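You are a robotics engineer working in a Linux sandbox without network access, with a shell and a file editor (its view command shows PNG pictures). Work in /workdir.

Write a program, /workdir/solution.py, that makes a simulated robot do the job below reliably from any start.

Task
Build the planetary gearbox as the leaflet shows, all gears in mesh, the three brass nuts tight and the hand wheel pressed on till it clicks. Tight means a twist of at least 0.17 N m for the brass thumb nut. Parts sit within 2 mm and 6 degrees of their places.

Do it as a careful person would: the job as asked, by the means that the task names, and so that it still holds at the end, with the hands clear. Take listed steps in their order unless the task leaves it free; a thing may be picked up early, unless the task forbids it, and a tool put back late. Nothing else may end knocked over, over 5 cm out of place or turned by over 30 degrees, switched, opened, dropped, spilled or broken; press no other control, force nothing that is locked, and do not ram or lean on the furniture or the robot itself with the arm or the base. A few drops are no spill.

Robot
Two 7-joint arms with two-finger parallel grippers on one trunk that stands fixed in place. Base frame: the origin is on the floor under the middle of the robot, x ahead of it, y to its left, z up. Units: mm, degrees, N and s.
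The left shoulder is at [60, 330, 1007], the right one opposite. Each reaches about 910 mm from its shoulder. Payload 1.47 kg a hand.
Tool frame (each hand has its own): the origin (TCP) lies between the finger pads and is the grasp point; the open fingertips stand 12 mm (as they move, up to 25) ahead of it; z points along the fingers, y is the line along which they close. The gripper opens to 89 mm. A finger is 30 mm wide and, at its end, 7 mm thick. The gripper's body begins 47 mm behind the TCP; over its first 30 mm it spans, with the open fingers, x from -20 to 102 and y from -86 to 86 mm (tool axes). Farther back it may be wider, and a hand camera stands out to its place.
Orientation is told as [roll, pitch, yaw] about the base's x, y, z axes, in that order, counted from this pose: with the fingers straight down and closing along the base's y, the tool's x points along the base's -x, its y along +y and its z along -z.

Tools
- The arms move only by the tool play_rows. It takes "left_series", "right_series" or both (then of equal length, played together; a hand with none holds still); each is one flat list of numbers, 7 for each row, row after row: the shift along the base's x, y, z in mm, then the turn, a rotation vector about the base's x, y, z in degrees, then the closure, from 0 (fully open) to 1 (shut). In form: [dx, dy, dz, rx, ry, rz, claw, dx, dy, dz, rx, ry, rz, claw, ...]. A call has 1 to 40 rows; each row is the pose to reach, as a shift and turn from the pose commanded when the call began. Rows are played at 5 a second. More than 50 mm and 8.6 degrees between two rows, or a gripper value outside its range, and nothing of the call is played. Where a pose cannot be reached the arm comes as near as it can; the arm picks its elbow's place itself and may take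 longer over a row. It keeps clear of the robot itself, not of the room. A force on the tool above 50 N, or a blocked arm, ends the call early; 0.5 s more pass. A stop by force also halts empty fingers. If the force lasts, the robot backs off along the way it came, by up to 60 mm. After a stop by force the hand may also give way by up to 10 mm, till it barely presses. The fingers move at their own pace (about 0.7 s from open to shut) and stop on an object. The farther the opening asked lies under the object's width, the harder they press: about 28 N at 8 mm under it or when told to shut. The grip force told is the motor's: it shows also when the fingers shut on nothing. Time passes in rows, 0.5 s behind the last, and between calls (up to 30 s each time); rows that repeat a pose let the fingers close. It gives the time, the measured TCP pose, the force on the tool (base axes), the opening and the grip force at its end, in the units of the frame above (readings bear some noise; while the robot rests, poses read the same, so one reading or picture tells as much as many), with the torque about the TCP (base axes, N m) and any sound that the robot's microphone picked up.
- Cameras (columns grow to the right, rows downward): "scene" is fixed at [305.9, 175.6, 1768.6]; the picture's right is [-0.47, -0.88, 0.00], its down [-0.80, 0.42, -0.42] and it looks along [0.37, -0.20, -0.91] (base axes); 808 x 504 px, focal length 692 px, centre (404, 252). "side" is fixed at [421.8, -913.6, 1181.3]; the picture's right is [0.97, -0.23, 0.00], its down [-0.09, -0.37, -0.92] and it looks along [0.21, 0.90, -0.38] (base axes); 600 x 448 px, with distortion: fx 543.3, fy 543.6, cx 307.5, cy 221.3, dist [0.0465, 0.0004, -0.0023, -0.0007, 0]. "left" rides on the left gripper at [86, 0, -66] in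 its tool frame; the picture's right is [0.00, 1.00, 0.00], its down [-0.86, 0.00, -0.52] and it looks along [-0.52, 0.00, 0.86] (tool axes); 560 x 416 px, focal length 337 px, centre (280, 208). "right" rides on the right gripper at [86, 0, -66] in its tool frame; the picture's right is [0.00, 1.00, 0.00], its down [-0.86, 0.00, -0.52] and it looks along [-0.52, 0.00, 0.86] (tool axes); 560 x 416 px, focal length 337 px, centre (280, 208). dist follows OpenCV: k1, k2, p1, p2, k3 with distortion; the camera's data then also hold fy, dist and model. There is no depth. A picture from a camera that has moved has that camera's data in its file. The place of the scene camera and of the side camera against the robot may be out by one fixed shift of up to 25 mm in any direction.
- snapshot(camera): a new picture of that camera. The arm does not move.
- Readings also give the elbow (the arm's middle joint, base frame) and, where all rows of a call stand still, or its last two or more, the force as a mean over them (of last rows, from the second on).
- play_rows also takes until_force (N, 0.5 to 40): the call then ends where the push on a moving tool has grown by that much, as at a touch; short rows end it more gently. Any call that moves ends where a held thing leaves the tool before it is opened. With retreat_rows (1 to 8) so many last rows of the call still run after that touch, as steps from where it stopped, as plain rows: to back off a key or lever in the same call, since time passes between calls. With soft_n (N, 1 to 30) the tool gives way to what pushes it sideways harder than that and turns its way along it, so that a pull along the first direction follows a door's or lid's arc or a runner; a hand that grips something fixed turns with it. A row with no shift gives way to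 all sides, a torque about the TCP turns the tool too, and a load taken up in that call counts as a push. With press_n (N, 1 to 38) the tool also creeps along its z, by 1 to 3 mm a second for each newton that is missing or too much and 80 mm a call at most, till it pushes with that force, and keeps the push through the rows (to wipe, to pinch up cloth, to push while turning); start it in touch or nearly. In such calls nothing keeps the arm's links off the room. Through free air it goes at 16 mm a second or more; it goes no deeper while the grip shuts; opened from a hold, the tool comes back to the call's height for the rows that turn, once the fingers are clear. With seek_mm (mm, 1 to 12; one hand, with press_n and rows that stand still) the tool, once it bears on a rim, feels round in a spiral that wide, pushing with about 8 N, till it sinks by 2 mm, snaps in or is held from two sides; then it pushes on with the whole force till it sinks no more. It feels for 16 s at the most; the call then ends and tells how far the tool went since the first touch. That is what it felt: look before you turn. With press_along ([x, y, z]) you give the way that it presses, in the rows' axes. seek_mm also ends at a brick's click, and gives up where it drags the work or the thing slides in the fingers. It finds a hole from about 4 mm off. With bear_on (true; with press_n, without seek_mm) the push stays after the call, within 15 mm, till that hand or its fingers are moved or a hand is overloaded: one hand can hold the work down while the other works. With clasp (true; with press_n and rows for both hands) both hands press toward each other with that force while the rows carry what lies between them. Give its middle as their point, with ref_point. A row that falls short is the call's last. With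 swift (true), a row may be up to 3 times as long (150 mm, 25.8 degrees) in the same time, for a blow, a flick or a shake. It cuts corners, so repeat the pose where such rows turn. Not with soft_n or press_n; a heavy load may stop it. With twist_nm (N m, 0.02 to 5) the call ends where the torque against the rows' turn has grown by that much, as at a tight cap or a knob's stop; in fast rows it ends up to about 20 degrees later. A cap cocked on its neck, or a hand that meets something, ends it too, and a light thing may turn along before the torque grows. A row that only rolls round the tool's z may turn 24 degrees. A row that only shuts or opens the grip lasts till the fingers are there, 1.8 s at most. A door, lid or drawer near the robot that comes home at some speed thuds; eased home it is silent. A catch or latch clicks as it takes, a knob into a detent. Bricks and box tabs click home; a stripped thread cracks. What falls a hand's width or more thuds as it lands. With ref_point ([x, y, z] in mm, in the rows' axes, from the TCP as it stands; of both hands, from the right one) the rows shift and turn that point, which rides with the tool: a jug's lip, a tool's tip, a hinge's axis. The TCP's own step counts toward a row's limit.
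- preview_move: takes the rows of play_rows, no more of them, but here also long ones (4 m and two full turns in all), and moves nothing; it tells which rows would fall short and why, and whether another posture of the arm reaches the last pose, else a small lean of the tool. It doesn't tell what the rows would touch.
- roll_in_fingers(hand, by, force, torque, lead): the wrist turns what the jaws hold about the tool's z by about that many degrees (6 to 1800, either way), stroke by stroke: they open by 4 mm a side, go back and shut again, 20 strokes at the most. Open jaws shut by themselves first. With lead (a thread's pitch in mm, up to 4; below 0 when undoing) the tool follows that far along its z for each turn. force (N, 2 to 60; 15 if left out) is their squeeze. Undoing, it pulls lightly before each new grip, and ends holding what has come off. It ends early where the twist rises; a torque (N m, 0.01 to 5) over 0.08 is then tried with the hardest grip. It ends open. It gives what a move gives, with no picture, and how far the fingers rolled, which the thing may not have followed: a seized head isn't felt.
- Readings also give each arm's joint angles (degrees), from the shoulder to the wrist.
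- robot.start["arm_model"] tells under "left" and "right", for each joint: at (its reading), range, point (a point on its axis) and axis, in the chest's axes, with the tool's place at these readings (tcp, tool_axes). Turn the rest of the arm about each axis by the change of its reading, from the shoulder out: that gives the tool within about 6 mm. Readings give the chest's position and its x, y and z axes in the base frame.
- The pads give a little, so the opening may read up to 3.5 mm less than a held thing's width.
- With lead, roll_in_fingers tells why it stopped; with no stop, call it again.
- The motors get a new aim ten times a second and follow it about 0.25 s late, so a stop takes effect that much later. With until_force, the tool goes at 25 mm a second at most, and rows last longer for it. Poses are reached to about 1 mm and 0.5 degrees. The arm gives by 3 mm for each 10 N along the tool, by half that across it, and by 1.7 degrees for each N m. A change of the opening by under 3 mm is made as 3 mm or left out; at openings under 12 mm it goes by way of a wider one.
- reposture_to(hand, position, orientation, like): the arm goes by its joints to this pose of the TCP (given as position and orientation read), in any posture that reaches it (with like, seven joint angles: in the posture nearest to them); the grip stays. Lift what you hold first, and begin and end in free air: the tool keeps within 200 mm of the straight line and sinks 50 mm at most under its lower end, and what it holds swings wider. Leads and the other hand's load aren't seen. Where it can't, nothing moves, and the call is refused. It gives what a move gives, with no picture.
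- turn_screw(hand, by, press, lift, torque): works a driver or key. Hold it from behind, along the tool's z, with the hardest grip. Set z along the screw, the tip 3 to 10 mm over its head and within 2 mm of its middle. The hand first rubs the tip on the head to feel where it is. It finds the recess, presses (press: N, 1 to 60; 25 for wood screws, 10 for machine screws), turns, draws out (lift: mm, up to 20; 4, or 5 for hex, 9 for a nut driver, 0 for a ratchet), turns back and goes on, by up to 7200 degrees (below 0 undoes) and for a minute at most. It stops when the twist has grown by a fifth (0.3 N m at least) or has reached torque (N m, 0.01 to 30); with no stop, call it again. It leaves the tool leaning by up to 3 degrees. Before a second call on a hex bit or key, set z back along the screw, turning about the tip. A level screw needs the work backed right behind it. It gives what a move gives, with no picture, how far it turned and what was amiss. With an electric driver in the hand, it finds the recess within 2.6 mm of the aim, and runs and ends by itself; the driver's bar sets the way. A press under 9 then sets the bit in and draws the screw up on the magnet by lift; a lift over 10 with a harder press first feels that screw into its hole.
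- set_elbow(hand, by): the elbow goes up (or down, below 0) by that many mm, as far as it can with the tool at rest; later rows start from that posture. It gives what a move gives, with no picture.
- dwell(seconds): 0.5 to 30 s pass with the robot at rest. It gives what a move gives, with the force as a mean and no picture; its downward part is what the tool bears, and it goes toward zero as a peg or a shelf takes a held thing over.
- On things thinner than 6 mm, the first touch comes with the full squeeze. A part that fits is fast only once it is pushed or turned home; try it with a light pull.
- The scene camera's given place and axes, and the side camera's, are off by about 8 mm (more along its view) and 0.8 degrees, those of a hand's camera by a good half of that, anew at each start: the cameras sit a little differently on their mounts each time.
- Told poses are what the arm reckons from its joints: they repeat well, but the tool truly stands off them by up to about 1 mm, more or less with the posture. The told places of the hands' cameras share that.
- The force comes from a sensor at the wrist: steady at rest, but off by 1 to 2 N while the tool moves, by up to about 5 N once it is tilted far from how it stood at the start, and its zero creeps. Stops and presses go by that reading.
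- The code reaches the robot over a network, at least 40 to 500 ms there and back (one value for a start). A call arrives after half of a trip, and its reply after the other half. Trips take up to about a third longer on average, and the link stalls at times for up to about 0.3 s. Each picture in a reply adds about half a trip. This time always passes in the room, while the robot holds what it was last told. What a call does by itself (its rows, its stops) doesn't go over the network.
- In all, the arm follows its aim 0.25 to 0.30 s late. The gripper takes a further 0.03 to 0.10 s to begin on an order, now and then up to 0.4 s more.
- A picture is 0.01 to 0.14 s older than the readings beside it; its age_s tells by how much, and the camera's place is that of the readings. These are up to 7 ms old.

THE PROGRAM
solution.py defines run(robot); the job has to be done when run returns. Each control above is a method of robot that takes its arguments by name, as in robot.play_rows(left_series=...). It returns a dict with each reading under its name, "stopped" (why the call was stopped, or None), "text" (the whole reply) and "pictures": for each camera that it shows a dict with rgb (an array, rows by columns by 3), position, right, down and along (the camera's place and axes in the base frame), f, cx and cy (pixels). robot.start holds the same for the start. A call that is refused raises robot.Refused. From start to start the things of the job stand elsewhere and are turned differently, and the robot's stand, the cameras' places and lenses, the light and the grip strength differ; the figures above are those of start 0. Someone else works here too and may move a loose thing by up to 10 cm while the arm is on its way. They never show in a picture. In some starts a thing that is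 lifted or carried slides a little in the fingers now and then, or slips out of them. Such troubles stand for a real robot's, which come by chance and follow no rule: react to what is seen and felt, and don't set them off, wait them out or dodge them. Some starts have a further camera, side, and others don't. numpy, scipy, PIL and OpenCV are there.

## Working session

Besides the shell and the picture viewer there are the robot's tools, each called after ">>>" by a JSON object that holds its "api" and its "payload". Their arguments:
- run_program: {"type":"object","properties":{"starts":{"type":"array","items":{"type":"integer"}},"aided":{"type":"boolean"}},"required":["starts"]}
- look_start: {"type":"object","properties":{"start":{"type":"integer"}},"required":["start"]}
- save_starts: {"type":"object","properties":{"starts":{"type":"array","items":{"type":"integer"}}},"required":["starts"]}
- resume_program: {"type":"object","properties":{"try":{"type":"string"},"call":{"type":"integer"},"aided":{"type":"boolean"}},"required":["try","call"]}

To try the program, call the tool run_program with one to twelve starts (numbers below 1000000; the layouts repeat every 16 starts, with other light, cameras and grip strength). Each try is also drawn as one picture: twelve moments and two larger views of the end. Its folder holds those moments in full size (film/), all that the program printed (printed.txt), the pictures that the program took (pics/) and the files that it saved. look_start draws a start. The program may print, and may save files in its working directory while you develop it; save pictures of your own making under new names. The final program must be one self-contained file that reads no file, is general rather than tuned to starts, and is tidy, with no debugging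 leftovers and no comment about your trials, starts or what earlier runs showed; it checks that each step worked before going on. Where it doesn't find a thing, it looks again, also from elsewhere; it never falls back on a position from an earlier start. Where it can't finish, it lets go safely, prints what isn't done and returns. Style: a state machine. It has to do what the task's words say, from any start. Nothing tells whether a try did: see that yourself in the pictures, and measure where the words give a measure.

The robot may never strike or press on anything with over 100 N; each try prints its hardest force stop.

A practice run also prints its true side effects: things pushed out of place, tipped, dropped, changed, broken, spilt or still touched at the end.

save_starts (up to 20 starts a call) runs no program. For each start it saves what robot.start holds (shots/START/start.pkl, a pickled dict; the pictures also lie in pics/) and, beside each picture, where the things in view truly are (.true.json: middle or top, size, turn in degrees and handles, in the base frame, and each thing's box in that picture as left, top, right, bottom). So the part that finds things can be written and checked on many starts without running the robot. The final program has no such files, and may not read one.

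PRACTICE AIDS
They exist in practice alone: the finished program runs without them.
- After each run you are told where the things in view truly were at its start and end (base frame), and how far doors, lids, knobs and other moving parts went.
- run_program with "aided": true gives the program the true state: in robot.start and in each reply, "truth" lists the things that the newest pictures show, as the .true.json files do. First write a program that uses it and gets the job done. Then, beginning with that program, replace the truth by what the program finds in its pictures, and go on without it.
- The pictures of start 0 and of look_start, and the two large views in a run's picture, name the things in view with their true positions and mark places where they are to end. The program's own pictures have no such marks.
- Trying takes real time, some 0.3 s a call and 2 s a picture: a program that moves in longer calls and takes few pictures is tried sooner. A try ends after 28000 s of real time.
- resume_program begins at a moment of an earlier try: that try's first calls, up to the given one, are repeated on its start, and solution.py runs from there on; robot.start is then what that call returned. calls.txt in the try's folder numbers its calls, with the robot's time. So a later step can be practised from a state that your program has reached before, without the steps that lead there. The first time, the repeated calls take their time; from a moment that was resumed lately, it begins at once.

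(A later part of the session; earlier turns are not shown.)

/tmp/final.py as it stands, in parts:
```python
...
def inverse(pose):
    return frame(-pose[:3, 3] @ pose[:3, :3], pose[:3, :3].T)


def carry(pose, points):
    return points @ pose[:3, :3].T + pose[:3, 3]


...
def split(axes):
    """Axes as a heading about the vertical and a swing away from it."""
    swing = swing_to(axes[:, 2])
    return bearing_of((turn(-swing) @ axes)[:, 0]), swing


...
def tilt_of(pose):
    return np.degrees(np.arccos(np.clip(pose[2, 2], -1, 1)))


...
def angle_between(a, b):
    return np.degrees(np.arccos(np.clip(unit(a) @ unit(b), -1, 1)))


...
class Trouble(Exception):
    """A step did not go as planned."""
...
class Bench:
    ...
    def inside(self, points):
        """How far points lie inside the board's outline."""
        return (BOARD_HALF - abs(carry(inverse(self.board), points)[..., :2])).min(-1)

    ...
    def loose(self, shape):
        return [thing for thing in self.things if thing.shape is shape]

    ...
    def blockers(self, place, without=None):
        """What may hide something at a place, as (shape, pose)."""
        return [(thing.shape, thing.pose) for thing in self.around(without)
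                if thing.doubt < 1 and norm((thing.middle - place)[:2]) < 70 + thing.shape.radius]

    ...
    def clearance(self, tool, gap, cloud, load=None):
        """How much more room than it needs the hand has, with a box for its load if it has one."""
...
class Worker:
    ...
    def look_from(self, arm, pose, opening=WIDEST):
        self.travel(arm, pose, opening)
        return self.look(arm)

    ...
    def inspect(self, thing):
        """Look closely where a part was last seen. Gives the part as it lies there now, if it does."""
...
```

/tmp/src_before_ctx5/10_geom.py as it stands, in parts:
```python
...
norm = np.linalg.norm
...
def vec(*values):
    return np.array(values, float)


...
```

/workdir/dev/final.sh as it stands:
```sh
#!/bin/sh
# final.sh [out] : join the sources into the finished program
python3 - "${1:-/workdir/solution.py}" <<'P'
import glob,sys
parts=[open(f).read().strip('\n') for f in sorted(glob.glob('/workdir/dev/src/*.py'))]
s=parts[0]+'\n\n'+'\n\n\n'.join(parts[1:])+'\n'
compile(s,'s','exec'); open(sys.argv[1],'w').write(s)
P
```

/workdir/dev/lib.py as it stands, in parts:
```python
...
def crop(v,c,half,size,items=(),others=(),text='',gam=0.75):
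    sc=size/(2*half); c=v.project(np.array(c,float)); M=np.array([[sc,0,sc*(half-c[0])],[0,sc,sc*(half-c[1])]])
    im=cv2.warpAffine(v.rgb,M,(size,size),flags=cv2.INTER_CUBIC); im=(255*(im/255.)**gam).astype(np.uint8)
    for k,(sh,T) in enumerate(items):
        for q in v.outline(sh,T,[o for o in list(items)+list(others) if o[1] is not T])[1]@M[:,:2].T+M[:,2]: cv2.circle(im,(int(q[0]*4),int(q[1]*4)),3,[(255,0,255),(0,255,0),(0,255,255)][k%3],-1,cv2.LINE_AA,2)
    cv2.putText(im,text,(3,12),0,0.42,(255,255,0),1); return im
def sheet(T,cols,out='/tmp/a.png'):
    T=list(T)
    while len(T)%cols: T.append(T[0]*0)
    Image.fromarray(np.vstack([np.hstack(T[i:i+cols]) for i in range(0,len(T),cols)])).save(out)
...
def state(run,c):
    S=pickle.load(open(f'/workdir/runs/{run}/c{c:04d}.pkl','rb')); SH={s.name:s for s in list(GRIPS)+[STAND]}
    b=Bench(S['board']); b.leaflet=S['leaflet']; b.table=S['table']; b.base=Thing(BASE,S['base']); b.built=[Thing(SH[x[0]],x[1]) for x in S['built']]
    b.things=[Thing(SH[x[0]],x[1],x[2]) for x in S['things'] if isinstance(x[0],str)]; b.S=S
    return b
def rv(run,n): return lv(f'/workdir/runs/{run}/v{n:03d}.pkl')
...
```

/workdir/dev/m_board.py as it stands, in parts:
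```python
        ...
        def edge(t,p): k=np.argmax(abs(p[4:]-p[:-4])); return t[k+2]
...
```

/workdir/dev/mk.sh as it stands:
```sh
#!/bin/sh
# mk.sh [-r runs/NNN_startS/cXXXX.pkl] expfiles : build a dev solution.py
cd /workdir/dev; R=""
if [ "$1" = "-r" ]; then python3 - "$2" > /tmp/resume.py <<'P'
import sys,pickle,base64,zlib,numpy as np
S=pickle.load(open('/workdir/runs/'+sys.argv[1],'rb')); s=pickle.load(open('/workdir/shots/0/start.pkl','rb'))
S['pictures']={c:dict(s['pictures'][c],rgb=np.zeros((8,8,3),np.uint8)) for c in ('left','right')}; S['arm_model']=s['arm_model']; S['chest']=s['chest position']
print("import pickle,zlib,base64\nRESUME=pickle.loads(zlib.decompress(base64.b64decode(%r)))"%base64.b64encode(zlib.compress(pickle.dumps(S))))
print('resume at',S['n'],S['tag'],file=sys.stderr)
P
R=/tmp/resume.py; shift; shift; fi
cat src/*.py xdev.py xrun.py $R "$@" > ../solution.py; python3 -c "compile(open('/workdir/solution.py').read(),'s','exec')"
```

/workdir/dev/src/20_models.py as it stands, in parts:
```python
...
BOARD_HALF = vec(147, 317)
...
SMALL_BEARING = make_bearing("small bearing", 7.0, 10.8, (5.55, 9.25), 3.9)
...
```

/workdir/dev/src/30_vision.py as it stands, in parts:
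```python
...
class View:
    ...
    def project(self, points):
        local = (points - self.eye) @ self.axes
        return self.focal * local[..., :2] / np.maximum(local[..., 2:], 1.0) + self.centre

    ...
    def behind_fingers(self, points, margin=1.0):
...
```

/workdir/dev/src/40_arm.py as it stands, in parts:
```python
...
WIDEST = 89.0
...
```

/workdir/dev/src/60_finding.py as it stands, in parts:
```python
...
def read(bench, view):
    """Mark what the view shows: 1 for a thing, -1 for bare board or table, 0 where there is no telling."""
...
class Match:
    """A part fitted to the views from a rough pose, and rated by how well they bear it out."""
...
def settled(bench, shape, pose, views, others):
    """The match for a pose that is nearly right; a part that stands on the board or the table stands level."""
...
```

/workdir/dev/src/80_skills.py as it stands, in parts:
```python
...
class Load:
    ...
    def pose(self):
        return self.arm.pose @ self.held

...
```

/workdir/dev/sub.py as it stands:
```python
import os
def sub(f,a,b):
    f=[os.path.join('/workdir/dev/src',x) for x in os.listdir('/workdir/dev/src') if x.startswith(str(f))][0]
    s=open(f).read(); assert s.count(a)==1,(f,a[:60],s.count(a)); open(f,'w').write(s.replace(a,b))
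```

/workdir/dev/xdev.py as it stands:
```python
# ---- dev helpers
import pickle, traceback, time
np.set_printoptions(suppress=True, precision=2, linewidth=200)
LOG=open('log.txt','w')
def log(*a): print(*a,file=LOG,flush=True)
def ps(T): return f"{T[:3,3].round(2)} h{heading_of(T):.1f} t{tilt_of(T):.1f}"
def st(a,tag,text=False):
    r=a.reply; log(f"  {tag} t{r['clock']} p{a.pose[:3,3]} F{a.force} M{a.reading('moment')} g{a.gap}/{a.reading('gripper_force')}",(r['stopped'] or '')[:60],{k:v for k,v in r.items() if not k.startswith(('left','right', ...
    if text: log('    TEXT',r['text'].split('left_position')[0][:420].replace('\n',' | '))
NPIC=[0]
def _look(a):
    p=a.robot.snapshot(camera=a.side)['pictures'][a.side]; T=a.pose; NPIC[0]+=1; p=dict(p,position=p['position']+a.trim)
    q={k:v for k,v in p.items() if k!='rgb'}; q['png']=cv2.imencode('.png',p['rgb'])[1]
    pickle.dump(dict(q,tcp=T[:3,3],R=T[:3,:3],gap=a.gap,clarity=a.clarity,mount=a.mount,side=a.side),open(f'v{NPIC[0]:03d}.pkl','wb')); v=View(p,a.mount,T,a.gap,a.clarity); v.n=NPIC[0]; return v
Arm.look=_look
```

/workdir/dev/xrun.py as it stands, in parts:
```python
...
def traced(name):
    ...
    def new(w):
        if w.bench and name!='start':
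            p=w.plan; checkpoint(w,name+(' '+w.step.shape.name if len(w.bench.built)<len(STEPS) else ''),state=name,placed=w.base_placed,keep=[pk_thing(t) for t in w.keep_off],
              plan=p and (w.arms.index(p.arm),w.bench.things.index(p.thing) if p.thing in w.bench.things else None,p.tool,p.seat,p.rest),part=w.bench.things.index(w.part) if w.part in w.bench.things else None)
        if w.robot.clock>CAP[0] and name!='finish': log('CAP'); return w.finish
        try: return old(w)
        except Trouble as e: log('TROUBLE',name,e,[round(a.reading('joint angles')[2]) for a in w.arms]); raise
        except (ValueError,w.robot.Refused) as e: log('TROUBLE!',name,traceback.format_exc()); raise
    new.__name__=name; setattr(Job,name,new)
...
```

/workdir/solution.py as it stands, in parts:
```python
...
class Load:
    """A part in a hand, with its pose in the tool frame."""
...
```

```bash
cd /workdir; grep -h -o "hardest at [0-9]* N" runs/*/log.txt runs/*/calls.txt runs/*/printed.txt 2>/dev/null | sort | uniq -c; grep -h -o "passed its limit at [0-9]* N" runs/*/log.txt runs/*/calls.txt | sort | uniq -c; grep -n -B3 -A2 "passed its limit" runs/022_start38/calls.txt | cut -c1-260; head -5 runs/022_start38/calls.txt | cut -c1-200; sed -n 251p dev/src/80_skills.py
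dev/py <<'E'
T=[]
for run,ns,c in (('022_start38',(191,192,193),608),('022_start41',(160,161,162),470)):
    b=state(run,c); t=b.loose(SMALL_BEARING)[0]
    for n in ns:
        v=rv(run,n); T.append(crop(v,t.middle,70,330,[(SMALL_BEARING,t.pose)],text=f'{run} {n}'))
sheet(T,3)
E
```

```text
    108 hardest at 50 N
     12 hardest at 66 N
      8 passed its limit at 50 N
1 3.8 s reposture_to
2 7.3 s reposture_to
3 7.4 s snapshot
4 15.6 s play_rows
5 15.7 s snapshot
        view = self.look_from(arm, next((pose for pose in poses if bench.clearance(pose, WIDEST, cloud) > 12), poses[-1]))
```

View /tmp/a.png

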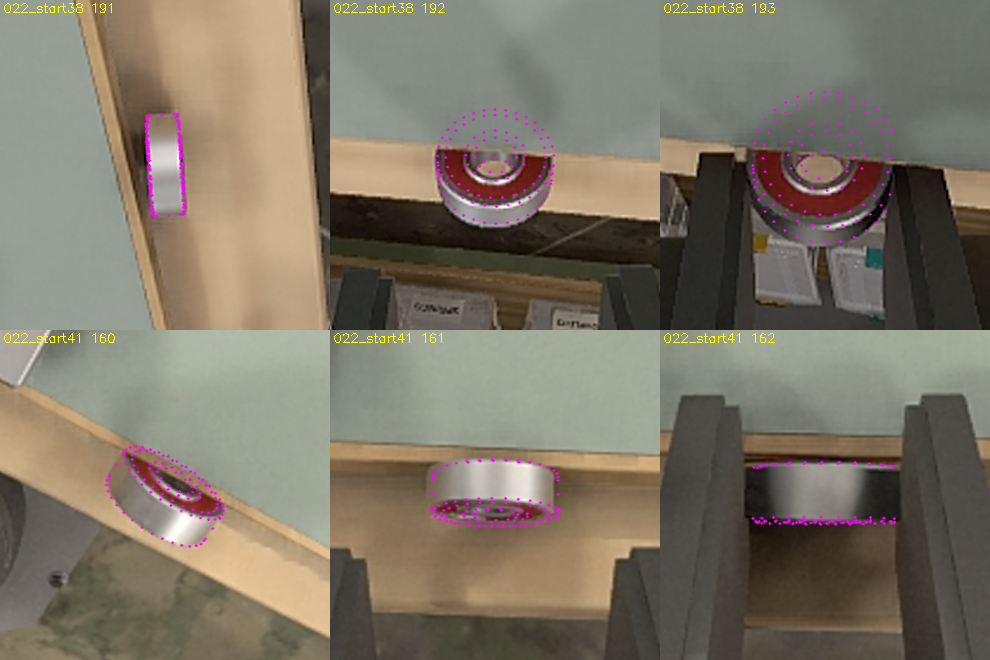

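```bash
cd /workdir; cat > dev/t_take.py <<'E'
exec(open('/workdir/dev/lib.py').read())
# replay the last look of every take
for run in sys.argv[1:]:
    for f in sorted(glob.glob(f'/workdir/runs/{run}/c0*.pkl')):
        b=state(run,int(f[-8:-4])); S=b.S
        if S['state'] not in('fetch','move_part') or S['plan'][1] is None: continue
        x=S['things'][S['plan'][1]]; t=min(b.things,key=lambda t:norm(t.pose-x[1]))
        v=rv(run,S['npic']+1); read(b,v)
        m=Match(t.shape,t.pose,[v],b.blockers(t.middle,t),vec(3,3,.001,.001,.001,4),(6,4,3,2,2))
        if m.support<0.58 or m.fill<0.5 or not m.likely: print(run,v and S['npic']+1,t.shape.name,'t%.0f in%.0f s%.2f f%.2f'%(tilt_of(t.pose),b.inside(t.middle),m.support,m.fill),m.likely)
E
(python3 dev/t_take.py 022_start{33,34,37,38,39,40} > /tmp/o1 &  python3 dev/t_take.py 022_start{41,42,43,46,47} 021_start36 > /tmp/o2; wait); cat /tmp/o1 /tmp/o2
```

```text
022_start33 77 ring t0 in43 s0.04 f-0.78 False
022_start33 142 input sun t0 in-24 s0.75 f0.37 True
022_start34 220 nut t86 in-17 s0.58 f0.95 True
022_start37 133 input sun t0 in-58 s0.75 f0.31 True
022_start38 158 input sun t0 in-25 s0.77 f0.25 True
022_start38 185 small bearing t90 in-11 s0.48 f-0.09 False
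022_start38 192 small bearing t88 in-10 s0.54 f0.29 True
022_start39 171 input sun t0 in-36 s0.76 f0.27 True
022_start39 220 nut t0 in-19 s0.11 f-1.00 False
022_start40 25 input sun t0 in65 s0.77 f0.48 True
022_start40 128 planet t49 in-12 s0.57 f0.96 True
022_start41 41 output carrier t0 in58 s0.55 f0.99 True
022_start41 128 ring t12 in-20 s0.55 f0.93 True
022_start41 154 small bearing t82 in-7 s0.54 f0.59 True
022_start41 161 small bearing t86 in-6 s0.49 f0.43 True
022_start43 139 input sun t0 in-25 s0.81 f0.25 True
022_start46 165 small bearing t0 in-13 s0.57 f0.68 True
022_start47 135 input sun t0 in41 s0.77 f0.49 True
022_start47 143 input sun t0 in95 s0.74 f0.36 True
```

```bash
cd /workdir; cat > dev/t_insp.py <<'E'
exec(open('/workdir/dev/lib.py').read())
# replay the close looks
for run in sys.argv[1:]:
    last=None
    for l in open(f'/workdir/runs/{run}/log.txt'):
        m=re.match(r'CHECK (\d+)',l)
        if m: last=int(m.group(1)); continue
        m=re.match(r'\s+inspect (.*) v(\d+) \[([-\d. ]+)\]',l)
        if not m: continue
        n=int(m.group(2)); p=np.array(m.group(3).split(),float)
        nxt=min(int(f[-8:-4]) for f in glob.glob(f'/workdir/runs/{run}/c0*.pkl') if int(f[-8:-4])>last)
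        b=state(run,nxt); t=min(b.things,key=lambda t:norm(t.pose[:3,3]-p))
        V=[rv(run,n-1),rv(run,n)]
        for v in V: read(b,v)
        m=settled(b,t.shape,t.pose,V,b.blockers(t.middle,t))
        if m.support<0.66 or m.fill<0.5 : print(run,n,t.shape.name,'t%.0f in%.0f s%.2f f%.2f'%(tilt_of(t.pose),b.inside(t.middle),m.support,m.fill),m.sure)
E
(python3 dev/t_insp.py 022_start{33,34,37,38,39,40} > /tmp/o1 &  python3 dev/t_insp.py 022_start{41,42,43,46,47} 021_start36 > /tmp/o2; wait); cat /tmp/o1 /tmp/o2
```

```text
022_start34 177 nut t88 in-17 s0.65 f0.98 True
022_start34 219 nut t86 in-17 s0.64 f0.98 True
022_start37 132 input sun t0 in-58 s0.76 f0.34 True
022_start38 157 input sun t0 in-25 s0.78 f0.32 True
022_start38 184 small bearing t90 in-11 s0.65 f0.74 True
022_start39 24 small bearing t53 in-10 s0.66 f0.73 True
022_start39 170 input sun t0 in-36 s0.73 f0.38 True
022_start40 185 small bearing t50 in-12 s0.62 f0.74 True
022_start41 153 small bearing t82 in-7 s0.62 f0.64 True
022_start41 160 small bearing t86 in-6 s0.55 f0.56 False
022_start43 138 input sun t0 in-25 s0.79 f0.38 True
022_start46 54 planet t49 in-11 s0.65 f0.93 True
022_start47 142 input sun t0 in95 s0.77 f0.47 True
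```

```bash
cd /workdir/dev; python3 - <<'E'
from sub import sub
sub(30,'self.known = self.wooden =','self.board = self.known = self.wooden =')
sub(30,'''    def shows(self, points, others=()):
        """Which points lie in the picture, hidden neither by the hand nor by other things."""
        pixels = self.project(points)
        seen = (pixels > 3).all(1) & (pixels < self.size - 4).all(1) & ~self.behind_fingers(points)
''','''    def behind_board(self, points):
        """Which points lie beside the board and are hidden by its edge."""
        if self.board is None:
            return np.zeros(len(points), bool)
        top = self.board[2, 3]
        crossings = points + (self.eye - points) * (top - points[:, 2:]) / (self.eye[2] - points[:, 2:])
        over = (abs(carry(inverse(self.board), np.array([points, crossings]))[..., :2]) < BOARD_HALF).all(-1)
        return (points[:, 2] < top - 1) & ~over[0] & over[1]

    def shows(self, points, others=()):
        """Which points lie in the picture, hidden neither by the hand nor by other things."""
        pixels = self.project(points)
        seen = (pixels > 3).all(1) & (pixels < self.size - 4).all(1)
        seen &= ~self.behind_fingers(points) & ~self.behind_board(points)
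''')
sub(60,'''    to_board = inverse(bench.board)
    eye = carry(to_board, view.eye).astype(np.float32)''','''    view.board, to_board = bench.board, inverse(bench.board)
    eye = carry(to_board, view.eye).astype(np.float32)''')
sub(60,'''    @property
    def likely(self):
        return self.support > 0.4 and self.fill > 0.15 and self.coloured and self.discord < 5

    @property
    def sure(self):
        return self.likely and self.support > 0.56 and self.fill > 0.3
''','''    @property
    def body(self):
        """How well the part's colour fills its outline; very clear edges make up for some of that."""
        return self.fill + max(self.support - 0.6, 0)

    @property
    def likely(self):
        return self.support > 0.4 and self.body > 0.15 and self.coloured and self.discord < 5

    @property
    def sure(self):
        return self.likely and self.support > 0.56 and self.body > 0.3
''')
sub(80,'''        if not match.likely:
            raise Trouble(f"the {shape.name} is no longer''','''        if match.support < 0.4:
            raise Trouble(f"the {shape.name} is no longer''')
sub(70,'''        self.bench = None

    def travel''','''        self.bench = None
        self.misses = 0

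    def travel''')
sub(70,'''        """Two views of a place, from sides that differ and with little in the way."""''','''        """Two views of a place, from sides that differ and with little in the way; from others after a miss."""''')
sub(70,'''        poses = sorted(min(pairs, key=lambda pair: pair[0])[1:],
                       key=lambda pose: angle_between(pose[:3, 0], arm.aim[:3, 0]))
''','''        pair = sorted(pairs, key=lambda pair: pair[0])[min(self.misses % 6, len(pairs) - 1)]
        poses = sorted(pair[1:], key=lambda pose: angle_between(pose[:3, 0], arm.aim[:3, 0]))
''')
sub(70,'''            bench.things.remove(found)
            return None
        return found
''','''            bench.things.remove(found)
            return None
        return found
''')
sub(90,'''        found = self.inspect(thing)
        if found is None:
''','''        found = self.inspect(thing)
        self.misses = 0 if found else self.misses + 1
        if found is None:
''')
sub(80,'''        view = self.look_from(arm, next((pose for pose in poses if bench.clearance(pose, WIDEST, cloud) > 12), poses[-1]))
''','''        clear = (pose for pose in poses if bench.clearance(pose, WIDEST, cloud) > 12)
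        view = self.look_from(arm, next(clear, poses[-1]))
''')
E
cd ..; sed -i 's/m.support<0.58 or m.fill<0.5 or not m.likely/m.support<0.58 or b.inside(t.middle)<0 and tilt_of(t.pose)>20/' dev/t_take.py; sed -i 's/m.support<0.66 or m.fill<0.5 /m.support<0.66 or m.fill<0.5 or b.inside(t.middle)<0 and tilt_of(t.pose)>20/' dev/t_insp.py;  (python3 dev/t_take.py 022_start{38,39,40,41,46} > /tmp/o1 &  python3 dev/t_insp.py 022_start{38,39,40,41,46} > /tmp/o2; wait); cat /tmp/o1; echo; cat /tmp/o2; ls dev/t_*
```

```text
022_start38 71 planet t89 in-14 s0.64 f0.93 True
022_start38 185 small bearing t90 in-11 s0.70 f-0.09 False
022_start38 192 small bearing t88 in-10 s0.75 f0.29 True
022_start38 209 nut t40 in-12 s0.72 f0.94 True
022_start39 25 small bearing t53 in-10 s0.69 f0.66 True
022_start39 220 nut t0 in-19 s0.11 f-1.00 False
022_start40 128 planet t49 in-12 s0.57 f0.96 True
022_start40 186 small bearing t50 in-12 s0.64 f0.83 True
022_start41 41 output carrier t0 in58 s0.55 f0.99 True
022_start41 128 ring t12 in-20 s0.55 f0.93 True
022_start41 154 small bearing t82 in-7 s0.54 f0.59 True
022_start41 161 small bearing t86 in-6 s0.49 f0.43 True
022_start46 55 planet t49 in-11 s0.62 f0.85 True

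022_start38 70 planet t89 in-14 s0.66 f0.93 True
022_start38 157 input sun t0 in-25 s0.78 f0.32 True
022_start38 184 small bearing t90 in-11 s0.65 f0.74 True
022_start38 191 small bearing t88 in-10 s0.74 f0.69 True
022_start38 208 nut t40 in-12 s0.81 f0.97 True
022_start39 24 small bearing t53 in-10 s0.66 f0.73 True
022_start39 170 input sun t0 in-36 s0.73 f0.38 True
022_start40 127 planet t49 in-12 s0.73 f0.95 True
022_start40 185 small bearing t50 in-12 s0.62 f0.74 True
022_start41 153 small bearing t82 in-7 s0.63 f0.64 True
022_start41 160 small bearing t86 in-6 s0.57 f0.56 True
022_start46 54 planet t49 in-11 s0.65 f0.93 True
dev/t_cal.py
dev/t_find.py
dev/t_insp.py
dev/t_mem.py
dev/t_one.py
dev/t_plan.py
dev/t_reach.py
dev/t_sight2.py
dev/t_take.py
dev/t_twist.py
```

```bash
cd /workdir; cat dev/t_find.py | head -30; (timeout 560 python3 dev/t_find.py 0 1 2 3 4 5 6 7 > /tmp/o1 2>&1 &  timeout 560 python3 dev/t_find.py 8 9 10 11 12 13 14 15 > /tmp/o2 2>&1; wait); cat /tmp/o1 /tmp/o2 | cut -c1-200 | tail -50
```

```text
from lib import *
for s in map(int,sys.argv[1:]):
    b,V=survey(s); t0=time.time()
    t1=time.time(); update(b,V); t2=time.time()
    left=list(b.things); bad=[]
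    for t in truth(s)[1:]:
        sh=NAMES[t['name']]; t['centre']=vec(*t['centre'])-(polar(6.5,t['yaw']+90) if sh.radius>45 else 0); c=min([x for x in left if x.shape is sh],key=lambda x:norm(x.middle-t['centre']),default=None)
        if c is None or norm(c.middle-t['centre'])>(6 if sh.radius>28 else 3): bad.append(f"MISS {sh.name} {t['centre'].round()} {None if c is None else c.middle.round()}")
        else: left.remove(c)
    print(s,'table',b.table.ravel()[[0,1,3]]+b.board[[0,1,1],3].round(),f'upd {t2-t1:.0f}s',bad,'|',[f"{x.shape.name[:6]}{x.middle.round().astype(int)}t{tilt_of(x.pose):.0f}{'?' if x.doubt else ''}" for x in left][:12],flush=True)
    pickle.dump((b.board,b.leaflet,b.base.pose,[(x.shape.name,x.pose,x.doubt) for x in b.things]),open(f'/workdir/dev/found{s}.pkl','wb'))
0 table [ 512. -555.  413.] upd 47s [] | ['hand w[ 602 -427  750]t0', 'nut[ 831 -112  761]t0', 'nut[ 531 -107  747]t0', 'nut[ 542 -244  751]t43', 'stand[ 789 -205  764]t0']
1 table [ 511. -605.  363.] upd 28s [] | ['hand w[ 684 -498  749]t0', 'nut[ 555 -158  761]t0', 'nut[ 596 -429  761]t0', 'nut[ 572 -371  761]t0']
2 table [ 510. -453.  515.] upd 238s ['MISS ring [776. 167. 763.] [725. 165. 763.]'] | ['ring[725 165 763]t0', 'hand w[ 634 -288  765]t2', 'nut[532  93 747]t0', 'nut[535  38 752]t87', 'nut[ 535 -136  
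3 table [ 510. -605.  363.] upd 26s [] | ['hand w[ 639 -451  752]t11', 'nut[ 640 -387  761]t0', 'nut[807 -89 761]t0', 'nut[ 525 -109  747]t0', 'stand[ 788 -255  764]t0']
4 table [ 509. -655.  313.] upd 24s [] | ['hand w[ 702 -538  750]t0', 'nut[ 698 -340  761]t0', 'nut[ 569 -360  761]t0', 'nut[ 537 -409  747]t0', 'stand[ 787 -305  764]t0']
5 table [ 510. -505.  463.] upd 61s [] | ['hand w[ 655 -303  763]t0', 'nut[532  73 747]t0', 'nut[529   6 747]t0', 'stand[ 786 -156  764]t0', 'nut[ 518 -248  748]t177']
6 table [ 510. -656.  312.] upd 53s [] | ['hand w[ 605 -480  763]t0', 'nut[ 721 -542  747]t0', 'nut[ 541 -135  749]t43', 'nut[ 623 -162  761]t0', 'stand[ 788 -306  764]t0']
7 table [ 510. -553.  415.] upd 46s [] | ['hand w[ 606 -360  764]t0', 'nut[ 603 -210  761]t0', 'nut[ 615 -257  761]t0', 'nut[ 533 -362  747]t0', 'stand[ 787 -205  764]t0', 'clutte[793  92 764]t0?']
8 table [ 509. -553.  415.] upd 50s [] | ['hand w[ 643 -404  752]t9', 'nut[ 561 -246  761]t0', 'nut[ 593 -329  761]t0', 'nut[ 832 -271  761]t0', 'stand[ 788 -206  764]t0']
9 table [ 510. -438.  530.] upd 41s [] | ['hand w[ 674 -131  764]t0?', 'hand w[673 -69 764]t0', 'nut[618 -54 762]t0', 'nut[ 649 -331  748]t0', 'nut[ 536 -138  763]t1']
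10 table [ 511. -455.  513.] upd 40s [] | ['hand w[ 595 -107  763]t0', 'nut[ 768 -319  747]t0', 'nut[ 577 -262  761]t0', 'nut[ 633 -324  747]t0', 'stand[ 789 -106  764]t0']
11 table [ 509. -555.  413.] upd 36s [] | ['hand w[ 537 -243  752]t21', 'nut[ 685 -158  760]t0', 'nut[ 667 -404  746]t0', 'nut[ 581 -368  760]t0', 'stand[ 788 -205  763]t0']
12 table [ 511. -556.  412.] upd 46s [] | ['hand w[ 687 -312  764]t0', 'nut[ 553 -367  761]t0', 'nut[529 -80 747]t0', 'nut[ 636 -416  747]t0']
13 table [ 510. -453.  515.] upd 33s ['MISS planet [538. 117. 752.] [539. 118. 760.]'] | ['hand w[ 647 -203  764]t0', 'nut[624 -71 761]t0', 'nut[571 -44 761]t0', 'planet[539 118 760]t88', 'nut[ 628 -3
14 table [ 508. -551.  417.] upd 59s [] | ['nut[ 723 -283  761]t0', 'nut[ 592 -330  761]t0', 'nut[525 -51 747]t0', 'hand w[ 529 -230  757]t45']
15 table [ 511. -654.  314.] upd 39s [] | ['hand w[ 656 -528  749]t0', 'nut[ 620 -436  760]t0', 'nut[ 540 -459  748]t40', 'stand[ 789 -304  763]t0', 'nut[515  27 748]t179']
```

```bash
cd /workdir
sed -i 's/except (ValueError,w.robot.Refused) as e/except Exception as e/' dev/xrun.py; dev/mk.sh; du -sh runs; df -h /workdir | tail -1
```

```text
3.3G	runs
/dev/vda        252G  4.7G   77G   6% /
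```

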